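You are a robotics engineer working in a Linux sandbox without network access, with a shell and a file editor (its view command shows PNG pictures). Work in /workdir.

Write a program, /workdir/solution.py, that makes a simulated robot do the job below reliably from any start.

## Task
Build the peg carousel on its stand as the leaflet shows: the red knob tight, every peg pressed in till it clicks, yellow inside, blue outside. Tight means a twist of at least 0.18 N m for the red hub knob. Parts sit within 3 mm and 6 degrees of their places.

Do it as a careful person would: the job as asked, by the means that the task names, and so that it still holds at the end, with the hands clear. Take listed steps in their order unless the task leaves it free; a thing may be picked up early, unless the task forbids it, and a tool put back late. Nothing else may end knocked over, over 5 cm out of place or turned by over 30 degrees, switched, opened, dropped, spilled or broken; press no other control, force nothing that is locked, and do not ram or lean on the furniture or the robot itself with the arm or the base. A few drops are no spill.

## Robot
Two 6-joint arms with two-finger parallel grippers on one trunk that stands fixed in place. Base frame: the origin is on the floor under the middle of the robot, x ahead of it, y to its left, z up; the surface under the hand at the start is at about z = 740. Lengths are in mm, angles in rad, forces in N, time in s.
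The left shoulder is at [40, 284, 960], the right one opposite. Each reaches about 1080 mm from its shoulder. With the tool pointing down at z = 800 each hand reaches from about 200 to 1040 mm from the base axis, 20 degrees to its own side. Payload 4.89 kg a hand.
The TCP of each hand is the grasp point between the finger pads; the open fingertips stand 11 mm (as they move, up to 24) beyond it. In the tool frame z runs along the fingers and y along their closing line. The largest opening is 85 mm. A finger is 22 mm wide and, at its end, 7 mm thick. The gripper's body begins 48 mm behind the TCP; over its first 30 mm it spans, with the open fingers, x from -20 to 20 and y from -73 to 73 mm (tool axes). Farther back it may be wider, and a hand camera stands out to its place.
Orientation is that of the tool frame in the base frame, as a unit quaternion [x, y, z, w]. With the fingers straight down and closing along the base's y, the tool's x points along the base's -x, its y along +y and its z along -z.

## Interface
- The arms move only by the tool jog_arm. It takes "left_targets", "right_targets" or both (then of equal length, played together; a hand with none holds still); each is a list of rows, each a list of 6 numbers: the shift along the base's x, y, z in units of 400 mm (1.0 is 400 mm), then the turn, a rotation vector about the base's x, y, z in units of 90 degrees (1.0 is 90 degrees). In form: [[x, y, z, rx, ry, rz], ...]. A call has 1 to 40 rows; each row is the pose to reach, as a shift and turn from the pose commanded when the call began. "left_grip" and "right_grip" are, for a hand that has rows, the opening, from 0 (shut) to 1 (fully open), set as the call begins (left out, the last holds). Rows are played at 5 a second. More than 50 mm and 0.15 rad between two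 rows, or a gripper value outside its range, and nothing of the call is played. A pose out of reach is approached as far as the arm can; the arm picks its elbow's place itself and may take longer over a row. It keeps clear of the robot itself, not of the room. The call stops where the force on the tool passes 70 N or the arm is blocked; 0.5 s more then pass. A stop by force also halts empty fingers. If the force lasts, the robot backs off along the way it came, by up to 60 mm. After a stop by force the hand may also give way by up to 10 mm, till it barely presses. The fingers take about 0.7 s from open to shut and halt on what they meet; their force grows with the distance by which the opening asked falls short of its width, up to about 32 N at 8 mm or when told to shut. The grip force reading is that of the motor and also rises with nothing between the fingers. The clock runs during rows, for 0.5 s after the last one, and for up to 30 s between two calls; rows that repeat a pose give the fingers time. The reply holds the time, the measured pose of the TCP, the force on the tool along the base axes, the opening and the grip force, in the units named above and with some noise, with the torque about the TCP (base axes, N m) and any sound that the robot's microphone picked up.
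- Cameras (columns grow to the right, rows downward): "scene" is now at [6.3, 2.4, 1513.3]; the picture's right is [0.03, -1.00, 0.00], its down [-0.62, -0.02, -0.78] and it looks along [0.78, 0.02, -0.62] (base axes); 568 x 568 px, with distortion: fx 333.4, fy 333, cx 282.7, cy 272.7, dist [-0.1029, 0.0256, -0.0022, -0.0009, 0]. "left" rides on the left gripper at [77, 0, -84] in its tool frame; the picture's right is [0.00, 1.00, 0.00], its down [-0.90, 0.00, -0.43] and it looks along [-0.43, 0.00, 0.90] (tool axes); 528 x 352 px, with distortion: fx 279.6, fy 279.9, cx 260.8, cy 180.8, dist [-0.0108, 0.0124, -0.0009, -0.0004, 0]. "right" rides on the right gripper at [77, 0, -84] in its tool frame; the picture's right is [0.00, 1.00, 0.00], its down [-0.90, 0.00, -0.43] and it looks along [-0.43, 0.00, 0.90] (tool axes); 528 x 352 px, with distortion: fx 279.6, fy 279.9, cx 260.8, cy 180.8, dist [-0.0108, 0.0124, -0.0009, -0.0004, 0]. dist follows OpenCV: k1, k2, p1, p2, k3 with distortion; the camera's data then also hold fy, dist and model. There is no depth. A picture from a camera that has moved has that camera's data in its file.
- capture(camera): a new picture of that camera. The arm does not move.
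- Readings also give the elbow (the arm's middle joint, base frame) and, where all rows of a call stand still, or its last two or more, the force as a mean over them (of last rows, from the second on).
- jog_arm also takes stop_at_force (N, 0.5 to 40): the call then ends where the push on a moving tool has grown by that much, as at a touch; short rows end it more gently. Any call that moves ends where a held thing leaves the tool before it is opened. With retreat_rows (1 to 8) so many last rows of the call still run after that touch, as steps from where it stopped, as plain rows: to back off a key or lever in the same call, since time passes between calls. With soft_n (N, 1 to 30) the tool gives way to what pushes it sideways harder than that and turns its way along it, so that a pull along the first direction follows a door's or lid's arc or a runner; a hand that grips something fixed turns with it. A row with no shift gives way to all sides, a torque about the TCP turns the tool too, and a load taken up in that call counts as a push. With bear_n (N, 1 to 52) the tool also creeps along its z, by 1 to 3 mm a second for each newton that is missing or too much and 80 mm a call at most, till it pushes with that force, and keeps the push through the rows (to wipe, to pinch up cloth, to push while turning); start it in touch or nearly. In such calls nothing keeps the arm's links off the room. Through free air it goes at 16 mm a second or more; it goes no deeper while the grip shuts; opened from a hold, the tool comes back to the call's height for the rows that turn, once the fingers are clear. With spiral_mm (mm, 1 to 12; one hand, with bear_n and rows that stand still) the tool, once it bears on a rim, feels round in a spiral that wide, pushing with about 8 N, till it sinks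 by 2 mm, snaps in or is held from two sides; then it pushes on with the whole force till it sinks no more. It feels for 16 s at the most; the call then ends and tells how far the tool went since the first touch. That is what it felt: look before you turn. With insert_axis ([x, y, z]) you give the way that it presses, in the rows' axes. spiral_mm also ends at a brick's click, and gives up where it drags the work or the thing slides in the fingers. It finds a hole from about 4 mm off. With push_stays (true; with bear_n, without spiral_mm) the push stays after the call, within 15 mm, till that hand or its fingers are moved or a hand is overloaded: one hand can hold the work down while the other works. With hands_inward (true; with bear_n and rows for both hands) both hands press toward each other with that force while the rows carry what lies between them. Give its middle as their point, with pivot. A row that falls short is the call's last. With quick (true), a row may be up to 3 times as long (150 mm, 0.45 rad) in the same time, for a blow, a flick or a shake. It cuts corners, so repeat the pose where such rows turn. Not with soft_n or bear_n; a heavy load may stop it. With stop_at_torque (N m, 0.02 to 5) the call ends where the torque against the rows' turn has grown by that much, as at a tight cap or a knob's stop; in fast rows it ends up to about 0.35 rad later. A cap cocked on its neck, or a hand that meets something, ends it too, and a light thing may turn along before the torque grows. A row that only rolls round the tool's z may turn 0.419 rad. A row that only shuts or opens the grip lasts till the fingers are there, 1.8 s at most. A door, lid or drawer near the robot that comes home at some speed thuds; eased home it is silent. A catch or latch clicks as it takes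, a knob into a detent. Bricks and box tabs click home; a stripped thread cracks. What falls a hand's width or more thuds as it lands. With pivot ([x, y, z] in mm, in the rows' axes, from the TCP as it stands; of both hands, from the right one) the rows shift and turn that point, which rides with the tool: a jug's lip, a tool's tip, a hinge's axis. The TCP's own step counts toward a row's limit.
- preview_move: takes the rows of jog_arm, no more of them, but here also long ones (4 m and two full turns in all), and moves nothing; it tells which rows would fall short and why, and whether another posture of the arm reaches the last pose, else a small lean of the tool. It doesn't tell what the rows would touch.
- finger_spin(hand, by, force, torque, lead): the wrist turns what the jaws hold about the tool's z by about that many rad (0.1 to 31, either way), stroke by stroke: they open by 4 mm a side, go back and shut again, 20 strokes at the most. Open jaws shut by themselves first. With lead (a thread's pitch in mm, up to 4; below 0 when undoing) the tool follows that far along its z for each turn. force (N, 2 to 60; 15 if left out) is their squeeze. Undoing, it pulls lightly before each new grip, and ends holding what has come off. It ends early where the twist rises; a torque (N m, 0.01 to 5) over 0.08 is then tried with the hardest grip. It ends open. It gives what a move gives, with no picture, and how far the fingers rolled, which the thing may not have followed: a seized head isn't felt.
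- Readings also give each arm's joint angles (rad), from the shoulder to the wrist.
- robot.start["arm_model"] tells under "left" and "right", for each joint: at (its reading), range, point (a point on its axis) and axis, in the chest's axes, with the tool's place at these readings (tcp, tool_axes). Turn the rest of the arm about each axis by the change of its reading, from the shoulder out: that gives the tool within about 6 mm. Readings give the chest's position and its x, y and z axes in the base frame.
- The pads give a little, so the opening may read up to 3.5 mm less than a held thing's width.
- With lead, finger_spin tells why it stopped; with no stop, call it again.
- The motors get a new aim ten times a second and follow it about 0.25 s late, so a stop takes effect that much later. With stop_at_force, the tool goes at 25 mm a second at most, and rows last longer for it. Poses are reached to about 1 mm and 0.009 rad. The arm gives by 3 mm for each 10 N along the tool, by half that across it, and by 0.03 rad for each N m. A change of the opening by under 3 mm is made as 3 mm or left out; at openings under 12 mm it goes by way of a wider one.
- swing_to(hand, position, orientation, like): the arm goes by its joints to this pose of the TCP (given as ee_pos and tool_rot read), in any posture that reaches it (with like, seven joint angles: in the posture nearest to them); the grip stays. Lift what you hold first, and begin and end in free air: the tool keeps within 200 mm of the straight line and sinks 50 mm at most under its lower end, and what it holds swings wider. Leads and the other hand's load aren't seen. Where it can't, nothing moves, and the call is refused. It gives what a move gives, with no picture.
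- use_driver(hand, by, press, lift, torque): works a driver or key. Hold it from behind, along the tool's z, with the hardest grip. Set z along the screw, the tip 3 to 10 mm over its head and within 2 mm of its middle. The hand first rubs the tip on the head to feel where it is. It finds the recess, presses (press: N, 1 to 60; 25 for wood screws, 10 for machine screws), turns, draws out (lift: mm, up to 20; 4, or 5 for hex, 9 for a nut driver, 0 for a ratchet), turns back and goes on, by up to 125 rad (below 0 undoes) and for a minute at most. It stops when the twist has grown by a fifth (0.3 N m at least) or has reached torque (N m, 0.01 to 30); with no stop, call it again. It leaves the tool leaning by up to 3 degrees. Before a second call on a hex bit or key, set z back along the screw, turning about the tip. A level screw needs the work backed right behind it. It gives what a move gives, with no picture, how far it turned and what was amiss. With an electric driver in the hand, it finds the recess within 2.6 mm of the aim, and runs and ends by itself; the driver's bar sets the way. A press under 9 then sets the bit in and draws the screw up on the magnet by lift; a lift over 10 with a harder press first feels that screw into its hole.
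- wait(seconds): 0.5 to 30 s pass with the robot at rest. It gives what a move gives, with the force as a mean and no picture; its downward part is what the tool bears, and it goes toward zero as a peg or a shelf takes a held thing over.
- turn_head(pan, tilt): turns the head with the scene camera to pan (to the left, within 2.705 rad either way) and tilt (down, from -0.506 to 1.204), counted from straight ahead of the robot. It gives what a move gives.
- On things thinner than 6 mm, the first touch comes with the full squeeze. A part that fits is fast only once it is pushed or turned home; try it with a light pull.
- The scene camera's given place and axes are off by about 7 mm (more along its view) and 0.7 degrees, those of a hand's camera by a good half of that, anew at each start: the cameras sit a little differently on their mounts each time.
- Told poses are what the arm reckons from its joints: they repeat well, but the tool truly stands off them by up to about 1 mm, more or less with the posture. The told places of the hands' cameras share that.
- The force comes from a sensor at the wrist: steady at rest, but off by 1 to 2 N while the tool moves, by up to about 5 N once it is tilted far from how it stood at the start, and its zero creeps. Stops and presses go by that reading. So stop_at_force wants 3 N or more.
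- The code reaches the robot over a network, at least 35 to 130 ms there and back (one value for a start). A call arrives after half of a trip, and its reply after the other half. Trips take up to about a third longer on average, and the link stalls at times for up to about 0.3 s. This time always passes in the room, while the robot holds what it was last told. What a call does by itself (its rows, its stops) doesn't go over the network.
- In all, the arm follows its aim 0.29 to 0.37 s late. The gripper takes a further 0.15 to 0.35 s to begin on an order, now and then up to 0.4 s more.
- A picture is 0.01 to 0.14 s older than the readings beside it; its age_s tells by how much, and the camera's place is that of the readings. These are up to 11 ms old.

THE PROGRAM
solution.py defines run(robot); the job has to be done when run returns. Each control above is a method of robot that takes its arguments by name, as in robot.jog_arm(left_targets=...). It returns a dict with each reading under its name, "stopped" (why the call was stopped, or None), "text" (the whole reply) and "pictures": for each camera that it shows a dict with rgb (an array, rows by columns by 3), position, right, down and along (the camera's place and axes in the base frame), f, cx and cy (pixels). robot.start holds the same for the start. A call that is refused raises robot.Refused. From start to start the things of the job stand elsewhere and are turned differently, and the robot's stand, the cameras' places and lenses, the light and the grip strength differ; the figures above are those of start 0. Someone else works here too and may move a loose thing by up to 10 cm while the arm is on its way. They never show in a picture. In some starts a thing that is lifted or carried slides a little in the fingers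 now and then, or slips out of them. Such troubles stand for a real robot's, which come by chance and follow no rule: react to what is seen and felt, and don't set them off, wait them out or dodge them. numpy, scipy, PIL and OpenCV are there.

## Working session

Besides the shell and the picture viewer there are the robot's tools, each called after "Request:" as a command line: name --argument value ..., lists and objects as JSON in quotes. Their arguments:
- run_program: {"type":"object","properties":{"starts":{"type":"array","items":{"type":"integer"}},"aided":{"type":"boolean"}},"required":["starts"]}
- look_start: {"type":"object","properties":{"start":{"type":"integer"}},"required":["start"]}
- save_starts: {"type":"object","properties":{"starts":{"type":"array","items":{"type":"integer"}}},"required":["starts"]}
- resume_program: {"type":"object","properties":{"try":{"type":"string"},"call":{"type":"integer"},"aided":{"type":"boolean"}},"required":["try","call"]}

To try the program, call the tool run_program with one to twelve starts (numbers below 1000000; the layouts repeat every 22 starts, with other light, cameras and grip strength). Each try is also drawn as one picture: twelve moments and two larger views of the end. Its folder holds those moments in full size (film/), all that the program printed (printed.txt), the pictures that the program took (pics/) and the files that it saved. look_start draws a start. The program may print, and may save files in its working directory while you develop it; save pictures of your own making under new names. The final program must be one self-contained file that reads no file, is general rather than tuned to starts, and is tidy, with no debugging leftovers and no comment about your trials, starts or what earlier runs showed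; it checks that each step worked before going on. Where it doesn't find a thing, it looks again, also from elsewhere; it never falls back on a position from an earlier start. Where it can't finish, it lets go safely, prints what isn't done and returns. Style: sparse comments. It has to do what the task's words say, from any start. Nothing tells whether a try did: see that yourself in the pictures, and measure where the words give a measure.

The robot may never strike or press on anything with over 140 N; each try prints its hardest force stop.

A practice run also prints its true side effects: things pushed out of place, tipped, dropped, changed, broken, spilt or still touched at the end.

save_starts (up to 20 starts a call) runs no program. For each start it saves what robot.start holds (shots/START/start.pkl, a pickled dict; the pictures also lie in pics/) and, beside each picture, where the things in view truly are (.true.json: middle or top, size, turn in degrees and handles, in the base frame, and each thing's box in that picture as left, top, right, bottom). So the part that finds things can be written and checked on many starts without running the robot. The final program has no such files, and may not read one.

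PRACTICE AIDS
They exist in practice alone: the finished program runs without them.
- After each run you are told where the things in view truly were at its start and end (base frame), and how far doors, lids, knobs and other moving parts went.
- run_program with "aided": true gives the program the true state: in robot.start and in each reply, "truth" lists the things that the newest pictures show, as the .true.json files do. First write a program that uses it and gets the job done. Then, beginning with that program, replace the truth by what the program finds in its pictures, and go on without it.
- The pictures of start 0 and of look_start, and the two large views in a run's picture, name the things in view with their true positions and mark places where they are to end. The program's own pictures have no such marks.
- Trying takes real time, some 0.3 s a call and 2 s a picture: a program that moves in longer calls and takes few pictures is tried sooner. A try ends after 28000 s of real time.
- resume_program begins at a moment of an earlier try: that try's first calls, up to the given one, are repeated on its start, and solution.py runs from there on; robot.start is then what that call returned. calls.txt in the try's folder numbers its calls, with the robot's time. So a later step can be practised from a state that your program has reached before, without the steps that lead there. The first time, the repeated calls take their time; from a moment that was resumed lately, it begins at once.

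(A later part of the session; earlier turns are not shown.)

```bash
cd /workdir && wc -l src/*.py && cat src/10_geometry.py src/20_view.py src/30_fit.py
```

```text
  314 src/10_geometry.py
   92 src/20_view.py
  172 src/30_fit.py
  132 src/40_spot.py
   92 src/45_hand.py
  192 src/46_bench.py
  313 src/47_plan.py
  330 src/50_job.py
  213 src/60_steps.py
 1850 total
"""Builds the peg carousel: arms, locking disc, knob, yellow pegs, blue pegs.

Lengths are in mm and angles in rad. Poses are 4 x 4 matrices in the base frame.
"""
import itertools
from collections import namedtuple
from contextlib import suppress
from functools import cache, cached_property

import cv2
import numpy as np
from scipy.optimize import least_squares
from scipy.spatial.transform import Rotation

DEG = np.pi / 180
UP = np.array([0.0, 0.0, 1.0])
TABLE = 740.0

# The stand's frame lies on top of its two rings, with x through the hub's far right pin.
STAND_HEIGHT = 88.0
STAND_RADIUS = 168.0
RING_EDGES = (86.8, 102.8, 146.6, 162.6)
RING_HEIGHT = 2.5
PIN_CIRCLE = 24.0
PIN_TOP = 14.0
LUG_TOP = 12.0
LUG_OUTLINE = ((35.5, -12.5), (41.6, -16.0), (45.6, 0.0), (41.6, 16.0), (35.5, 12.5))
POST_TOP = 45.0
ARM_SEAT, DISC_SEAT, KNOB_SEAT = 0.8, 17.0, 33.0
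EYE_HEIGHT = 15.0
SOCKET_HEIGHT = 16.0
SOCKETS = {"yellow": 71.0, "blue": 131.0}
DISC_HEIGHT = 16.0
KNOB_HEIGHT = 18.0
PEG_HEIGHT = 76.0
STEM = 10.0
BLOCK_HEIGHT = 16.0
BLOCK_HOLES = list(itertools.product((-78, -26, 26, 78), (-60, 0, 60)))

SHOULDER = np.array([60.0, -420.0, 960.0])
UPPER_ARM, FOREARM, SIDE_OFFSET, WRIST, TOOL = 425.0, 392.0, 134.0, 100.0, 242.0
JOINT_LOW = np.array([-1.6, -1.2, 0.25, -0.9, 0.3, -2.99])
JOINT_HIGH = np.array([1.6, 1.9, 2.6, 4.6, np.pi - 0.3, 2.99])
CAMERA_PLACE = np.array([77.0, 0.0, -84.0])
CAMERA_AXIS = np.array([-0.4305, 0.0, 0.9026])


def wrap(angle, period=2 * np.pi):
    return (angle + period / 2) % period - period / 2


def unit(v):
    return v / np.maximum(np.linalg.norm(v, axis=-1, keepdims=True), 1e-9)


def frame(place=(0, 0, 0), turn=(0, 0, 0)):
    T = np.eye(4)
    T[:3, :3] = cv2.Rodrigues(np.array(turn, float))[0]
    T[:3, 3] = place
    return T


def flat(x, y, z, yaw=0.0):
    return frame((x, y, z), (0, 0, yaw))


def inverse(T):
    return np.linalg.inv(T)


def apply(T, points):
    return np.asarray(points, float) @ T[:3, :3].T + T[:3, 3]


def shifted(T, by):
    T = T.copy()
    T[..., :3, 3] += by
    return T


def yaw_of(T):
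    return np.arctan2(T[1, 0], T[0, 0])


def turned_round(pose, n):
    return [pose @ flat(0, 0, 0, k * 2 * np.pi / n) for k in range(n)]


def turn_between(A, B):
    return Rotation.from_matrix(B[..., :3, :3] @ np.swapaxes(A[..., :3, :3], -1, -2)).as_rotvec()


def gap_between(A, B):
    return np.linalg.norm(A[:3, 3] - B[:3, 3]), np.linalg.norm(turn_between(A, B))


def tool_pose(place, yaw, lean=0.0):
    """Fingers down, then leaning toward yaw. A lean below 0 raises the camera."""
    return flat(*place, yaw) @ frame(turn=(0, np.pi - lean, 0))


def straight(A, B, step=40.0, turn_step=0.12):
    shift, turn = B[:3, 3] - A[:3, 3], turn_between(A, B)
    n = max(1, int(np.ceil(max(np.linalg.norm(shift) / step, np.linalg.norm(turn) / turn_step))))
    t = np.arange(1, n + 1)[:, None] / n
    path = shifted(np.repeat(A[None], n, 0), t * shift)
    path[:, :3, :3] = Rotation.from_rotvec(t * turn).as_matrix() @ A[:3, :3]
    return path


class Kinematics:
    """Elbow-up kinematics of one arm; the left arm mirrors the right one."""

    def __init__(self, side):
        self.mirror = np.diag([1.0, 1.0 if side == "right" else -1.0, 1.0, 1.0])
        self.shoulder = apply(self.mirror, SHOULDER)

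    def joints(self, T):
        """Joint angles for tool poses; the elbow's is 0 for those out of reach."""
        T = self.mirror @ T @ self.mirror
        z = T[..., :3, 2]
        w = T[..., :3, 3] - TOOL * z - SHOULDER
        span = np.maximum(np.hypot(w[..., 0], w[..., 1]), SIDE_OFFSET)
        pan = np.arctan2(w[..., 1], w[..., 0]) - np.arcsin(SIDE_OFFSET / span)
        c, s = np.cos(pan), np.sin(pan)
        lean = np.arctan2(c * z[..., 0] + s * z[..., 1], -z[..., 2])
        swing = np.arccos(np.clip(c * z[..., 1] - s * z[..., 0], -1, 1))
        link = np.stack([c * np.cos(lean), s * np.cos(lean), np.sin(lean)], -1)
        roll = np.arctan2((link * T[..., :3, 1]).sum(-1), -(link * T[..., :3, 0]).sum(-1))
        out = np.sqrt(span ** 2 - SIDE_OFFSET ** 2) - WRIST * np.cos(lean)
        up = w[..., 2] - WRIST * np.sin(lean)
        stretch = (out ** 2 + up ** 2 - UPPER_ARM ** 2 - FOREARM ** 2) / (2 * UPPER_ARM * FOREARM)
        elbow = np.arccos(np.clip(stretch, -1, 1))
        lift = np.arctan2(out, up) - np.arctan2(FOREARM * np.sin(elbow), UPPER_ARM + FOREARM * np.cos(elbow))
        return np.stack([pan, lift, elbow, lift + elbow + lean, swing, roll], -1)

    def reaches(self, T, spare=0.0):
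        q = self.joints(T)
        return ((q > JOINT_LOW + spare) & (q < JOINT_HIGH - spare)).all(-1)

    def raised(self, T, level):
        """This pose brought up to a level, and as much nearer as it takes to reach it."""
        inward = unit((self.shoulder - T[:3, 3]) * (1, 1, 0))
        poses = np.array([shifted(T, (level - T[2, 3]) * UP + k * inward) for k in range(0, 300, 10)])
        return poses[self.reaches(poses).argmax()]

    def sweep(self, A, B, pace=1.0):
        """Rows from A to B along a line in joint space, easing in and out."""
        a, b = self.joints(A), self.joints(B)
        fine = self.forward(np.linspace(a, b, 21))[0]
        rows = 20 * max(np.linalg.norm(np.diff(fine[:, :3, 3], axis=0), axis=1).max() / 46,
                        np.linalg.norm(turn_between(fine[:-1], fine[1:]), axis=1).max() / 0.138)
        steps = np.r_[0.3, 0.7, np.ones(max(0, int(rows / pace - 1))), 0.7, 0.3]
        path = self.forward(a + (b - a) * (np.cumsum(steps) / steps.sum())[:, None])[0]
        return np.concatenate([path[:-1], [B]])

    def forward(self, q):
        """Tool poses, and points along the links, for rows of joint angles."""
        pan, lift, elbow, pitch, swing, roll = np.atleast_2d(q).T[..., None]
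        out = np.hstack([np.cos(pan), np.sin(pan), 0 * pan])
        across = np.cross(UP, out)
        lean = pitch - lift - elbow
        link = out * np.cos(lean) + UP * np.sin(lean)
        z = (out * np.sin(lean) - UP * np.cos(lean)) * np.sin(swing) + across * np.cos(swing)
        x = -link * np.cos(roll) - np.cross(z, link) * np.sin(roll)
        middle = SHOULDER + UPPER_ARM * (out * np.sin(lift) + UP * np.cos(lift))
        end = middle + FOREARM * (out * np.sin(lift + elbow) + UP * np.cos(lift + elbow))
        corner = end + SIDE_OFFSET * across
        wrist = corner + WRIST * link
        T = np.repeat(np.eye(4)[None], len(z), 0)
        T[:, :3] = np.stack([x, np.cross(z, x), z, wrist + TOOL * z], -1)
        links = [middle + t * (end - middle) for t in np.linspace(0, 1, 7)]
        links += [(end + corner) / 2, corner, corner + WRIST / 2 * link, wrist]
        return self.mirror @ T @ self.mirror, apply(self.mirror, np.stack(links, 1))


def fingertip(opening):
    """How far the fingertips stand beyond the TCP."""
    return float(np.interp(opening, (0, 12, 30, 50, 70, 85), (24.0, 24.2, 23.4, 20.9, 16.3, 11.0)))


def carried(T, balls):
    return np.c_[apply(T, balls[:, :3]), balls[:, 3]]


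def gripper_balls(opening):
    """The gripper as balls (x, y, z, radius) in the tool frame, with more spare room farther back."""
    tip, half, balls = fingertip(opening), opening / 2, []
    for s in (-1, 1):
        for x in (-9, -4.5, 0, 4.5, 9):
            balls += [(x, s * (half + y), tip - z, 2.2) for y, z in ((2, 2), (5, 2), (2, 7), (11, 9), (11, 13))]
        for x in (-7.5, 0, 7.5):
            balls += [(x, s * (half + y), tip - z, 4) for y in (4, 9.5) for z in (13, 20, 27, 34)]
        heel = np.array([s * (half + 26), tip - 49])
        knuckle = np.array([s * np.interp(opening, (0, 45, 85), (56, 62, 65)), -62 - 0.28 * opening])
        for x in (-9, 9):
            balls += [(x, s * (half + 10), tip - 44, 11), (x, s * (half / 2 + 11), tip / 2 - 50, 12)]
            balls += [(x * 0.8, *(heel + t * (knuckle - heel)), 12) for t in np.linspace(0, 1, 5)]
    balls += [(0, y, z, 24) for y in (-20, 0, 20) for z in (-70, -88)]
    balls += [(24 * np.cos(a), 24 * np.sin(a), -114, 21) for a in np.arange(8) * np.pi / 4]
    balls += [(0, 0, z, 46) for z in (-140, -170, -200)]
    balls += [(-42, y, z, 19) for y in (-8, 8) for z in (-93, -108)]
    balls += [(82, 0, -99, 27), (56, 0, -115, 14)]
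    return np.array(balls, float)


def prism(half_x, half_y, radius, bottom, top, x=0.0, y=0.0):
    """An upright box with rounded sides; with no half sizes it is a cylinder."""
    return np.array([x, y, (bottom + top) / 2, half_x, half_y, (top - bottom) / 2, radius], float)


def circle(radius, z, x=0.0, y=0.0, n=32):
    a = np.arange(n) * 2 * np.pi / n
    return np.stack([x + radius * np.cos(a), y + radius * np.sin(a), z + 0 * a], -1)


def corners(solid):
    x, y, z, half_x, half_y, half_z, radius = solid
    if radius:
        return np.vstack([circle(radius, z + s * half_z, x, y, 32 if radius < 20 else 72) for s in (-1, 1)])
    return np.array(list(itertools.product((-1, 1), repeat=3))) * (half_x, half_y, half_z) + (x, y, z)


def line_of_balls(start, end, radius):
    n = int(np.linalg.norm(np.subtract(end, start)) / radius) + 2
    return np.c_[np.linspace(start, end, n), np.full(n, radius)]


def ring_of_balls(ring, z, radius):
    n = int(2 * np.pi * ring / (1.5 * radius)) + 1
    return np.c_[circle(ring, z, n=n), np.full(n, radius)]


SOLIDS = {
    "arm": [prism(0, 0, 8.8, 0, EYE_HEIGHT), prism(65.5, 5.9, 0, 0, 12.5, 65.5), prism(8, 3.7, 0, 2, 10, 139)]
    + [prism(0, 0, 7.4, 0, SOCKET_HEIGHT, x) for x in SOCKETS.values()],
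    "disc": [prism(0, 0, 46, 0, 3), prism(0, 0, 15.5, 0, DISC_HEIGHT)],
    "knob": [prism(0, 0, 16, 0, KNOB_HEIGHT)],
    "peg": [prism(8.5, 6, 0, STEM, 46), prism(6.5, 6, 0, 46, PEG_HEIGHT), prism(0, 0, 3, 0, STEM)],
    "block": [prism(100, 82, 0, 0, BLOCK_HEIGHT)],
    "stand": [prism(0, 0, STAND_RADIUS, -15, -RING_HEIGHT), prism(0, 0, 163, -RING_HEIGHT, 0),
              prism(0, 0, 46.5, 0, PIN_TOP), prism(0, 0, 4, 0, POST_TOP), prism(0, 0, 50, -STAND_HEIGHT, -15)]
    + [prism(0, 0, 21, -STAND_HEIGHT, -15, *leg[:2]) for leg in circle(124, 0, n=24)[5::6]],
    "leaflet": [prism(95 - 0.29 * z, 212, 0, z, z + 16, 92 + 0.29 * z) for z in range(0, 260, 16)],
}
BALLS = {
    "arm": np.vstack([line_of_balls((0, 0, 8), (140, 0, 8), 8), (0, 0, 9, 9)]),
    "disc": np.vstack([ring_of_balls(42, 4, 4), ring_of_balls(24, 7, 7), (0, 0, 12, 12)]),
    "knob": ring_of_balls(8, 9, 9),
    "peg": np.vstack([line_of_balls((0, 0, 18), (0, 0, 69), 8), (0, 0, 4, 4)]),
    "block": np.vstack([line_of_balls((-92, y, 8), (92, y, 8), 8) for y in np.linspace(-74, 74, 7)]),
}
MIDDLES = {"arm": (69, 0, 6), "disc": (0, 0, 8), "knob": (0, 0, 12), "peg": (0, 0, 38)}


def laid(kind, height, roll=0, pitch=0):
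    """A part's pose when it is turned about its middle, which lies that high over the origin."""
    return frame((0, 0, height), (roll * DEG, 0, 0)) @ frame(turn=(0, pitch * DEG, 0)) @ inverse(frame(MIDDLES[kind]))


# The ways in which each part can rest on a level top; the first is upright.
RESTS = {
    "arm": [laid("arm", 6), laid("arm", 8.2, 90), laid("arm", 8.2, -90), laid("arm", 10, 180)],
    "disc": [laid("disc", 8), laid("disc", 8, 180)],
    "knob": [laid("knob", 12), laid("knob", 16, 0, 90), laid("knob", 6, 0, 180)],
    "peg": [laid("peg", 38), laid("peg", 7.2, 0, 93), laid("peg", 6.2, 90, 90)],
}


class Thing:
    def __init__(self, kind, pose, colour):
        self.kind, self.pose, self.colour = kind, pose, colour
        self.name = f"{colour} {kind}"
        self.fitted_to = None
        self.dragged = np.zeros(3)

    @property
    def middle(self):
        return apply(self.pose, MIDDLES.get(self.kind, (0, 0, 0)))

    @property
    def rest(self):
        likeness = [pose[2, :3] @ self.pose[2, :3] for pose in RESTS.get(self.kind, [self.pose])]
        likeness[0] -= 0.45 * (self.kind == "peg")
        return int(np.argmax(likeness))


class Obstacles:
    def __init__(self, things, balls=()):
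        solids = [(t.pose @ frame(s[:3]), s[3:]) for t in things for s in SOLIDS[t.kind]]
        self.poses = np.array([pose for pose, _ in solids]).reshape(-1, 4, 4)
        self.sizes = np.array([size for _, size in solids]).reshape(-1, 4)
        self.balls = np.reshape(balls, (-1, 4))

    def _distances(self, points, which):
        poses, sizes = self.poses[which], self.sizes[which, None]
        d = np.abs((points - poses[:, None, :3, 3]) @ poses[:, :3, :3]) - sizes[..., :3]
        x, y, z = d[..., 0], d[..., 1], d[..., 2]
        side = np.hypot(np.maximum(x, 0), np.maximum(y, 0)) + np.minimum(np.maximum(x, y), 0) - sizes[..., 3]
        return np.hypot(np.maximum(side, 0), np.maximum(z, 0)) + np.minimum(np.maximum(side, z), 0)

    def room(self, balls, enough=25.0, floor=TABLE):
        """The least gap between these balls and anything else, up to enough."""
        centres, radii = balls[:, :3], balls[:, 3]
        gap = min(enough, (centres[:, 2] - radii).min() - floor)
        middle = centres.mean(0)
        extent = (np.linalg.norm(centres - middle, axis=1) + radii).max()
        near = self._distances(middle[None], slice(None))[:, 0] < extent + gap
        if near.any():
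            gap = min(gap, (self._distances(centres, near) - radii).min())
        others = self.balls[np.linalg.norm(self.balls[:, :3] - middle, axis=1) < extent + gap + self.balls[:, 3]]
        if len(others):
            gap = min(gap, (np.linalg.norm(centres - others[:, None, :3], axis=2) - radii - others[:, 3:]).min())
        return gap


WOOD = np.array([1.0, 0.8, 0.54])
TONES = {"red": (0.6, -0.6, 0), "teal": (-0.8, 0.8, 0), "blue": (-0.4, -0.4, 0.8), "yellow": (0.4, 0.3, -1.0),
         "wood": (1.2, -0.8, -0.4), "white": (0.4, 0, 0.6), "hole": (-0.4, 0, -0.6), "lug": (0, 0, 1.5)}


def ramp(x, low, high):
    return np.clip((x - low) / (high - low), 0, 1)


def box_points(xs, ys, zs):
    return np.array(list(itertools.product(xs, ys, zs)), float)


def finger_hulls(opening):
    tip, half, hulls = fingertip(opening), opening / 2, []
    for s in (-1, 1):
        hulls.append(box_points((-12, 12), (s * (half - 0.6), s * (half + 15)), (tip + 1.5, tip - 38)))
        hulls.append(np.vstack([box_points((-20, 20), (s * (half - 0.6), s * (half + 17)), (tip - 35,)),
                                box_points((-16, 16), (s * (half + 35),), (tip - 41,)),
                                box_points((-20, 20), (s * min(half, 8), s * 80), (-52,))]))
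    return hulls


class View:
    """A picture with its camera. mount corrects the told place of a hand camera."""

    def __init__(self, picture, tool=None, opening=None, mount=(0,) * 6, gain=1.0):
        self.rgb = np.float32(np.multiply(picture["rgb"], gain))
        u, _, vt = np.linalg.svd(np.array([picture["right"], picture["down"], picture["along"]], float).T)
        self.told = frame(picture["position"])
        self.told[:3, :3] = u @ vt
        self.focal = np.array([picture["f"], picture.get("fy", picture["f"])], float)
        self.centre = np.array([picture["cx"], picture["cy"]], float)
        self.lens = np.array(picture.get("dist", np.zeros(5)), float)
        self.tool, self.opening = tool, opening
        self.remount(mount)
        self.mask_fingers()

    def remount(self, mount):
        self.pose = self.told @ frame(mount[:3], mount[3:])
        self.eye = self.pose[:3, 3]

    @cached_property
    def masks(self):
        smooth = cv2.GaussianBlur(self.rgb, (0, 0), 0.7)
        red, blue = ((smooth[..., k] - smooth[..., 1]) / (smooth.max(-1) + 15) for k in (0, 2))
        return {
            "red": ramp(red, 0.33, 0.48),
            "teal": ramp(-red, 0.38, 0.52) * ramp(-abs(blue), -0.22, -0.14),
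            "blue": ramp(blue, 0.14, 0.26),
            "yellow": ramp(-blue, 0.38, 0.5),
            "wood": ramp(red, 0.03, 0.1) * ramp(-blue, 0.08, 0.15),
            "table": ramp(-red, 0.02, 0.07) * ramp(red, -0.48, -0.38) * ramp(-blue, -0.1, -0.03),
            "white": ramp(-np.hypot(red, blue), -0.16, -0.1) * ramp(smooth.min(-1), 90, 130),
        }

    def tone(self, colour):
        """An image in which things of this colour are brighter than what lies round them."""
        return self.rgb @ np.float32(TONES[colour])

    def mask_fingers(self):
        self.clear = np.zeros(self.rgb.shape[:2], np.float32)
        self.clear[2:-2, 2:-2] = 1
        if self.tool is not None:
            for hull in finger_hulls(self.opening):
                self.paint(self.clear, apply(self.tool, hull), 0)

    def paint(self, image, points, value):
        cv2.fillConvexPoly(image, cv2.convexHull(np.round(self.project(points)).astype(np.int32)), value)

    def project(self, points):
        q = (points - self.eye) @ self.pose[:3, :3]
        depth = np.maximum(q[..., 2], 1.0)
        x, y = np.clip(q[..., 0] / depth, -9, 9), np.clip(q[..., 1] / depth, -9, 9)
        k1, k2, p1, p2, k3 = self.lens
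        r2 = np.minimum(x * x + y * y, 2.0)
        k = 1 + r2 * (k1 + r2 * (k2 + r2 * k3))
        bent = [x * k + 2 * p1 * x * y + p2 * (r2 + 2 * x * x), y * k + p1 * (r2 + 2 * y * y) + 2 * p2 * x * y]
        return np.stack(bent, -1) * self.focal + self.centre

    @staticmethod
    def pick(image, pixels):
        grid = np.asarray(pixels, np.float32).reshape(len(pixels), -1, 2)
        values = cv2.remap(image, grid, None, cv2.INTER_LINEAR)
        return values.reshape(pixels.shape[:-1] + image.shape[2:])

    def sample(self, image, points):
        """An image's values where these points show, and whether they are in view."""
        pixels = self.project(points)
        return self.pick(image, pixels), self.pick(self.clear, pixels) > 0.99


def find_edges(view, image, pixels, normals, reach, least):
    """Where the image falls most steeply along each normal, and whether it falls enough."""
    steps = np.arange(-reach - 1, reach + 1.01, 0.25)
    line = pixels[:, None] + steps[:, None] * normals[:, None]
    values = view.pick(image, line)
    fall = values[:, :-6] - values[:, 6:]
    best, rows = fall.argmax(1), np.arange(len(fall))
    inner = np.clip(best, 1, fall.shape[1] - 2)
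    before, peak, after = (fall[rows, inner + k] for k in (-1, 0, 1))
    offset = steps[inner + 3] + 0.125 * (before - after) / np.minimum(before - 2 * peak + after, -1e-6)
    found = pixels + offset[:, None] * normals
    clear = [view.pick(view.clear, found + k * normals) > 0.99 for k in (-1.5, 1.5)]
    return found, (best == inner) & (peak > least) & clear[0] & clear[1]


class Edges:
    """Points of a model, each matched to an edge in one view."""

    def __init__(self, view, image, pose, points, normals, reach, least):
        self.view, self.sought = view, len(points)
        found, good = points[:, :2], np.zeros(len(points), bool)
        if len(points):
            found, good = find_edges(view, image, view.project(apply(pose, points)), normals, reach, least)
        self.points, self.normals, self.found = points[good], normals[good], found[good]

    def misses(self, pose):
        return ((self.view.project(apply(pose, self.points)) - self.found) * self.normals).sum(1)


def ring_edges(view, pose, reach, hidden=0):
    eye, round_ = apply(inverse(pose), view.eye), circle(1, 0, n=90)
    points = np.vstack([radius * round_ for radius in RING_EDGES])
    outward = np.vstack([sign * round_ for sign in (-1, 1, -1, 1)])
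    points[((eye - points) * outward).sum(1) > 0, 2] = -RING_HEIGHT
    here, beside, out = (view.project(apply(pose, points + d)) for d in (0, np.cross(outward, UP), outward))
    normals = unit((beside - here)[:, ::-1] * (1, -1))
    normals *= -np.sign(((out - here) * normals).sum(1))[:, None]
    seen = view.pick(view.clear - hidden, here) > 0.99
    return Edges(view, view.rgb[..., 0], pose, points[seen], normals[seen], reach, 15)


def outline(view, pose, shape):
    """Points along the outline of a convex shape, with their pixels and outward normals."""
    pixels = view.project(apply(pose, shape))
    order = cv2.convexHull(np.float32(pixels), returnPoints=False)[:, 0]
    order = np.append(order, order[0])
    sides = np.diff(pixels[order], axis=0)
    along = np.r_[0, np.cumsum(np.linalg.norm(sides, axis=1))]
    at = np.arange(0.5, along[-1], np.clip(along[-1] / 60, 1.5, 5))
    side = np.searchsorted(along, at) - 1
    nearness = 1 / np.maximum((apply(pose, shape[order]) - view.eye) @ view.pose[:3, 2], 1)
    points = np.stack([np.interp(at, along, c * nearness) for c in shape[order].T], -1)
    points /= np.interp(at, along, nearness)[:, None]
    return points, view.project(apply(pose, points)), unit(sides[side][:, ::-1] * (1, -1))


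def shape_edges(view, pose, shapes, colour, reach, hidden=0):
    """Matches the joint outline of convex shapes. hidden is a mask of what stands in front."""
    covered = np.maximum(1 - view.clear, hidden)
    for shape in shapes if len(shapes) > 1 else ():
        view.paint(covered, apply(pose, shape), 1)
    points, pixels, normals = map(np.vstack, zip(*(outline(view, pose, shape) for shape in shapes)))
    keep = np.zeros(0, bool)
    if len(points):
        keep = (view.pick(covered, pixels + 2 * normals) < 0.3) & (view.pick(view.clear, pixels) > 0.99)
    return Edges(view, view.tone(colour), pose, points[keep], normals[keep], reach, 12)


def slab(half_x, half_y, z, x=0.0):
    return box_points((x - half_x, x + half_x), (-half_y, half_y), (z,))


LOBES = np.vstack([circle(3.8, z, x, n=16) for x in (-13.3, 13.3) for z in (6.3, 17)])
BODIES = {kind: [corners(solid) for solid in solids] for kind, solids in SOLIDS.items()}
BODIES["knob"] = [corners(prism(0, 0, 14.9, 6, KNOB_HEIGHT)), corners(prism(0, 0, 9, 0, 6))]
BODIES["knob"] += [apply(pose, LOBES) for pose in turned_round(np.eye(4), 8)[:4]]
BODIES["peg"] = [np.vstack([slab(half, 6, z) for half, z in ((8.4, 17), (6.7, 45), (5.2, 62), (3, 75.3))]),
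                 corners(prism(0, 0, 6.3, STEM, 14)), corners(prism(0, 0, 3, 0, STEM))]
# What shows of an upright part, where that is not its whole body.
FACES = {
    "arm": [circle(8.9, EYE_HEIGHT), slab(65.5, 6, 12, 65.5)]
    + [circle(7.6, SOCKET_HEIGHT, x) for x in SOCKETS.values()],
    "peg": BODIES["peg"][:2],
}
HOLES = {
    "arm": [circle(3.5, EYE_HEIGHT)] + [circle(3.3, SOCKET_HEIGHT - 1, x) for x in SOCKETS.values()],
    "disc": [circle(4.7, DISC_HEIGHT)],
}
MARKS = {
    "arm": np.linspace((8, 0, 9), (124, 0, 9), 30),
    "disc": np.vstack([circle(40, 3), circle(26, 3, n=16)]),
    "knob": circle(10, 15),
    "peg": np.linspace((0, 0, 20), (0, 0, 72), 20),
    "block": box_points(np.linspace(-90, 90, 7), np.linspace(-72, 72, 6), (BLOCK_HEIGHT,)),
}
LUGS = [apply(flat(0, 0, LUG_TOP, (30 + 60 * k) * DEG), np.c_[LUG_OUTLINE, np.zeros(5)]) for k in range(6)]


def thing_edges(thing, view, pose, reach, hidden):
    bodies = BODIES[thing.kind]
    if pose[2, 2] < 0.7:
        return [shape_edges(view, pose, bodies, thing.colour, reach, hidden)]
    edges = [shape_edges(view, pose, FACES.get(thing.kind, bodies), thing.colour, reach, hidden)]
    if thing.kind in HOLES:
        edges.append(shape_edges(view, pose, HOLES[thing.kind], "hole", reach, hidden))
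    return edges


def softened(misses, scale):
    return np.sign(misses) * scale * np.sqrt(np.log1p((misses / scale) ** 2))


def fit_pose(match, pose, give, reaches=(5, 3, 2), axes=None):
    """Moves a pose till the edges that match(pose, reach) finds agree with it.

    give is how far it may be off along and about some axes, by default the base's, through its origin.
    Returns the pose, and the share of the edges sought that lie where it says.
    """
    before = frame(pose[:3, 3]) if axes is None else axes
    free = np.diag(np.array(give, float))[np.nonzero(give)]
    after, x = inverse(before) @ pose, np.zeros(len(free))

    def moved(x):
        return before @ frame(*(x @ free).reshape(2, 3)) @ after

    def misses(x):
        at = moved(x)
        return np.concatenate([e.misses(at) for e in edges])

    for reach in reaches:
        edges = match(moved(x), reach)
        if sum(len(e.points) for e in edges) < 12:
            return pose, 0.0
        x = least_squares(lambda x: np.r_[softened(misses(x), reach / 4), x], x, xtol=1e-4, ftol=1e-4).x
    return moved(x), (abs(misses(x)) < 1.3).sum() / sum(e.sought for e in edges)


def calibrate(views, stand):
    """The camera's mount and the stand's place that make these views agree, and how well they do."""
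    def placed(x):
        for view in views:
            view.remount(x[3:] / (1, 1, 1, 300, 300, 300))
        return shifted(stand, x[:3])

    def misses(x):
        pose = placed(x)
        return np.concatenate([e.misses(pose) for e in edges])

    x = np.zeros(9)
    for reach in (14, 14, 8, 4, 2, 2):
        pose = placed(x)
        edges = [ring_edges(view, pose, reach) for view in views]
        x = least_squares(lambda x: np.r_[softened(misses(x), reach / 5), 5 * x[2], 0.1 * x[3:]], x).x
    share = (abs(misses(x)) < 1.3).sum() / max(1, sum(e.sought for e in edges))
    return x[3:] / (1, 1, 1, 300, 300, 300), placed(x), share


def hub_yaw(views, stand):
    """The direction of a slot, from the six bright lugs between the slots."""
    points = stand[:3, 3] + np.stack([circle(radius, LUG_TOP, n=360) for radius in range(38, 43)])
    brightness = sum(view.sample(view.tone("lug"), points)[0].mean(0) for view in views)
    return np.angle(-brightness @ np.exp(6j * DEG * np.arange(360))) / 6


def white_balance(views, stand):
    """Channel gains that give the stand's wood its usual hue."""
    points = apply(stand, np.stack([circle(radius, -RING_HEIGHT) for radius in (70, 115, 135)]))
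    samples = [view.sample(view.rgb, points) for view in views]
    gain = WOOD / np.median(np.vstack([rgb[seen] for rgb, seen in samples]), axis=0)
    return gain / gain.mean()
```

```bash
cd /workdir && cat src/40_spot.py src/45_hand.py
```

```text
def level_grid(centre, half, cell, z):
    steps = np.arange(-half, half + cell / 2, cell)
    x, y = np.meshgrid(centre[0] + steps, centre[1] + steps, indexing="ij")
    return np.stack([x, y, z + 0 * x], -1)


def ring_kernel(cell, *bands):
    n = int(bands[-1][1] / cell) + 1
    r = cell * np.hypot(*np.mgrid[-n:n + 1, -n:n + 1])
    kernel = sum((r >= low) & (r <= high) for low, high in bands).astype(np.float32)
    return kernel / kernel.sum()


def spot_stand(views):
    """The place that looks most like two dark rings on wood, and how much."""
    cell, score = 4.0, 0.0
    grid = level_grid((700, 0), 900, cell, TABLE + STAND_HEIGHT)
    for view in views:
        rgb, seen = view.sample(view.rgb, grid)
        wood = (seen * ramp((rgb[..., 0] - rgb[..., 2]) / (rgb.max(-1) + 30), 0, 0.3)).astype(np.float32)
        score = score + cv2.filter2D(wood, -1, ring_kernel(cell, (55, 83), (106, 143)))
        score = score - cv2.filter2D(wood, -1, ring_kernel(cell, (0, 35), (89, 101), (149, 161)))
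    best = np.unravel_index(score.argmax(), score.shape)
    return grid[best], score[best]


def peaks(score, least, apart):
    """Indices of the local maxima, the highest first."""
    found = np.argwhere((score >= cv2.dilate(score, np.ones((apart, apart), np.uint8))) & (score > least))
    return found[np.argsort(-score[tuple(found.T)])]


def ground_below(view, z, cell):
    along = view.pose[:3, 2]
    centre = view.eye + along * (view.eye[2] - z) / max(-along[2], 0.5)
    return level_grid(centre, min(1.2 * np.linalg.norm(centre - view.eye), 420), cell, z)


def spot_arms(view, level):
    """Poses at which three dark holes in white rims lie in line as an arm's do."""
    grid = ground_below(view, level + EYE_HEIGHT, 1.0)
    tone, seen = view.sample(view.tone("white"), grid)
    rim = ring_kernel(1.0, (4.8, 6.6))
    bright = cv2.filter2D(tone, -1, rim)
    uneven = np.sqrt(np.maximum(cv2.filter2D(tone ** 2, -1, rim) - bright ** 2, 0))
    score = seen * (bright - uneven - cv2.filter2D(tone, -1, ring_kernel(1.0, (0, 2.3))))
    holes = grid[tuple(peaks(score, 20, 9)[:60].T)]
    inner, outer = SOCKETS.values()
    poses = []
    for eye, end in itertools.permutations(holes, 2):
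        if abs(np.linalg.norm(end - eye) - outer) < 5:
            if np.linalg.norm(holes - eye - (end - eye) * inner / outer, axis=1).min() < 3:
                poses.append(flat(*eye[:2], level, np.arctan2(*(end - eye)[1::-1])))
    return poses


def spot_round(view, colour, radius, level, height):
    grid = ground_below(view, level + height / 2, 2.0)
    mask, seen = view.sample(view.masks[colour], grid)
    score = cv2.filter2D(mask * seen, -1, ring_kernel(2.0, (0, radius)))
    score -= cv2.filter2D(mask * seen, -1, ring_kernel(2.0, (radius + 8, radius + 14)))
    return [flat(*grid[i, j, :2], level) for i, j in peaks(cv2.GaussianBlur(score, (0, 0), 2), 0.45, 21)[:3]]


def best_match(grid, image, template, yaws):
    """The score and the pose at which a template, a function of x and y, fits an image of the grid best."""
    patch, best = level_grid((0, 0), 260, grid[1, 0, 0] - grid[0, 0, 0], 0), (0.0, None)
    for yaw in yaws:
        kernel = np.float32(template(*apply(flat(0, 0, 0, -yaw), patch).transpose(2, 0, 1)[:2]))
        score = cv2.filter2D(np.float32(image), -1, kernel / abs(kernel).sum(), borderType=cv2.BORDER_CONSTANT)
        if score.max() > best[0]:
            best = (score.max(), flat(*grid[np.unravel_index(score.argmax(), score.shape)], yaw))
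    return best


def spot_block(view, stand):
    def template(x, y):
        out = np.maximum(abs(x) - 100, abs(y) - 82)
        return -np.sign(out) * (abs(out) < 18)

    grid = ground_below(view, TABLE + BLOCK_HEIGHT, 4.0)
    block = np.maximum(view.masks["wood"], view.masks["blue"]) - view.masks["table"]
    for solid in SOLIDS["stand"]:
        view.paint(block, apply(stand, corners(solid)), 0)
    mask, seen = view.sample(block, grid)
    if (mask * seen > 0.5).sum() < 900:
        return []
    score, pose = best_match(grid, mask * seen, template, np.arange(-90, 90, 4) * DEG)
    return [shifted(pose, -BLOCK_HEIGHT * UP)] if score > 0.45 else []


def spot_leaflet(grid, paper, table, facing):
    """The leaflet's lower edge is a long line with the table before it and paper behind."""
    def template(x, y):
        behind, before = (x > 2) & (x < 30), (x < -2) & (x > -26)
        return (abs(y) < 208) * (1.0 * behind - before) - behind * (abs(abs(y) - 232) < 16)

    score, pose = best_match(grid, paper - table, template, facing + np.arange(-40, 41, 2) * DEG)
    return pose if score > 0.45 else None


HALF_SIZES = {"arm": (76, 7), "disc": (41, 41), "knob": (14, 14), "peg": (36, 7)}


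def votes(views, masks, points):
    return np.mean([np.multiply(*view.sample(mask, points)) for view, mask in zip(views, masks)], 0)


def spot_patch(grid, image, kind):
    """The score, up to 0.5, and the pose of the patch that is most like a part's size."""
    def template(x, y):
        out = np.maximum(abs(x) - HALF_SIZES[kind][0], abs(y) - HALF_SIZES[kind][1])
        inside, border = out <= 0, abs(out - 8) < 4
        return inside / inside.sum() - border / border.sum()

    return best_match(grid, image, template, np.arange(0, 180, 5) * DEG)


def spot_slanted(views, masks, near, kind):
    """For each of three slants, the pose along whose x a long part would best fill these masks."""
    heights = TABLE + np.arange(10, 150, 4)
    middles = level_grid(near, 48, 4.0, 0).reshape(-1, 1, 3) + heights[:, None] * UP
    middles = middles.reshape(-1, 3)[np.argsort(-votes(views, masks, middles), None)[:400]]
    along, poses = np.linspace(-1, 1, 13)[:, None] * (HALF_SIZES[kind][0], 0, 0), []
    for slant in (25, 45, 65):
        turns = [pose @ frame(turn=(0, slant * DEG, 0)) for pose in turned_round(np.eye(4), 36)]
        score = votes(views, masks, middles[:, None, None] + [apply(turn, along) for turn in turns]).mean(-1)
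        i, k = np.unravel_index(score.argmax(), score.shape)
        poses.append(shifted(turns[k], middles[i]))
    return poses


class Setback(Exception):
    """A step did not work, but may on another try. thing is what may not be where it was thought to be."""

    def __init__(self, what, thing=None):
        super().__init__(what)
        self.thing = thing


class Hand:
    def __init__(self, robot, side):
        self.robot, self.side, self.kin = robot, side, Kinematics(side)
        self.mount, self.gain = np.zeros(6), 1.0
        self.held = self.grip = None
        self.clicks = 0
        self.read(robot.start)
        self.aim = self.pose

    def read(self, reply):
        turn = Rotation.from_quat(reply[f"{self.side}_tool_rot"]).as_rotvec()
        self.pose = frame(reply[f"{self.side}_ee_pos"], turn)
        self.opening = reply[f"{self.side}_opening"]
        self.force = np.array(reply[f"{self.side}_wrist_force"], float)
        self.stopped = reply.get("stopped") or ""
        self.clicks += any(line.startswith("heard") and "snap" in line for line in reply.get("text", "").splitlines())
        if self.held:
            self.held.pose = self.pose @ self.grip

    def call(self, control, **arguments):
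        try:
            self.read(getattr(self.robot, control)(**arguments))
        except self.robot.Refused as refusal:
            raise Setback(f"the {self.side} arm refused a move: {refusal}") from refusal

    def play(self, path, opening=None, **options):
        """Runs through poses, and tells whether it got to the end."""
        if opening is not None:
            options[f"{self.side}_grip"] = float(np.clip(opening / 85, 0, 1))
        for first in range(0, len(path), 22):
            poses = np.array(path[first:first + 22])
            rows = np.c_[(poses[:, :3, 3] - self.aim[:3, 3]) / 400, turn_between(self.aim, poses) / (np.pi / 2)]
            self.call("jog_arm", **{f"{self.side}_targets": rows.tolist()}, **options)
            if self.stopped or "bear_n" in options:
                self.aim = self.pose
                return not self.stopped
            # Rows count from the commanded pose, which the measured one scatters about while the tool is unloaded.
            shift, turn = self.pose[:3, 3] - poses[-1, :3, 3], turn_between(poses[-1], self.pose)
            trust = 0.3 * (not options and np.linalg.norm(self.force) < 3.5)
            self.aim = shifted(poses[-1], trust * shift)
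            self.aim[:3, :3] = frame(turn=trust * turn)[:3, :3] @ self.aim[:3, :3]
        return True

    def spin(self, by, **options):
        self.call("finger_spin", hand=self.side, by=by, **options)
        self.aim = self.pose

    def line(self, goal, step=20.0, **options):
        return self.play(straight(self.aim, goal, step), **options)

    def set_opening(self, opening):
        self.play([self.aim], opening)

    def ease(self):
        """Takes the load off the tool by asking it to stay where it is."""
        self.line(shifted(self.pose, np.clip(self.force * 0.03, -1, 1)))

    def take(self, thing):
        self.held, self.grip = thing, inverse(self.pose) @ thing.pose

    def is_empty(self):
        return self.opening < 5

    def over(self, goal, height):
        """The tool's pose with the held part that high above a goal."""
        return shifted(goal, height * UP) @ inverse(self.grip)

    def look(self):
        picture = self.robot.capture(camera=self.side)["pictures"][self.side]
        return View(picture, self.pose, self.opening, self.mount, self.gain)

    def load(self):
        """The gripper and what it holds, as balls in the tool frame."""
        balls = gripper_balls(self.opening)
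        return np.vstack([balls, carried(self.grip, BALLS[self.held.kind])]) if self.held else balls

    def links(self, T):
        points = self.kin.forward(self.kin.joints(T))[1][0]
        return np.c_[points, np.full(len(points), 62.0)]

    def room(self, T, balls, obstacles):
        return min(obstacles.room(carried(T, balls)), obstacles.room(self.links(T)))
```

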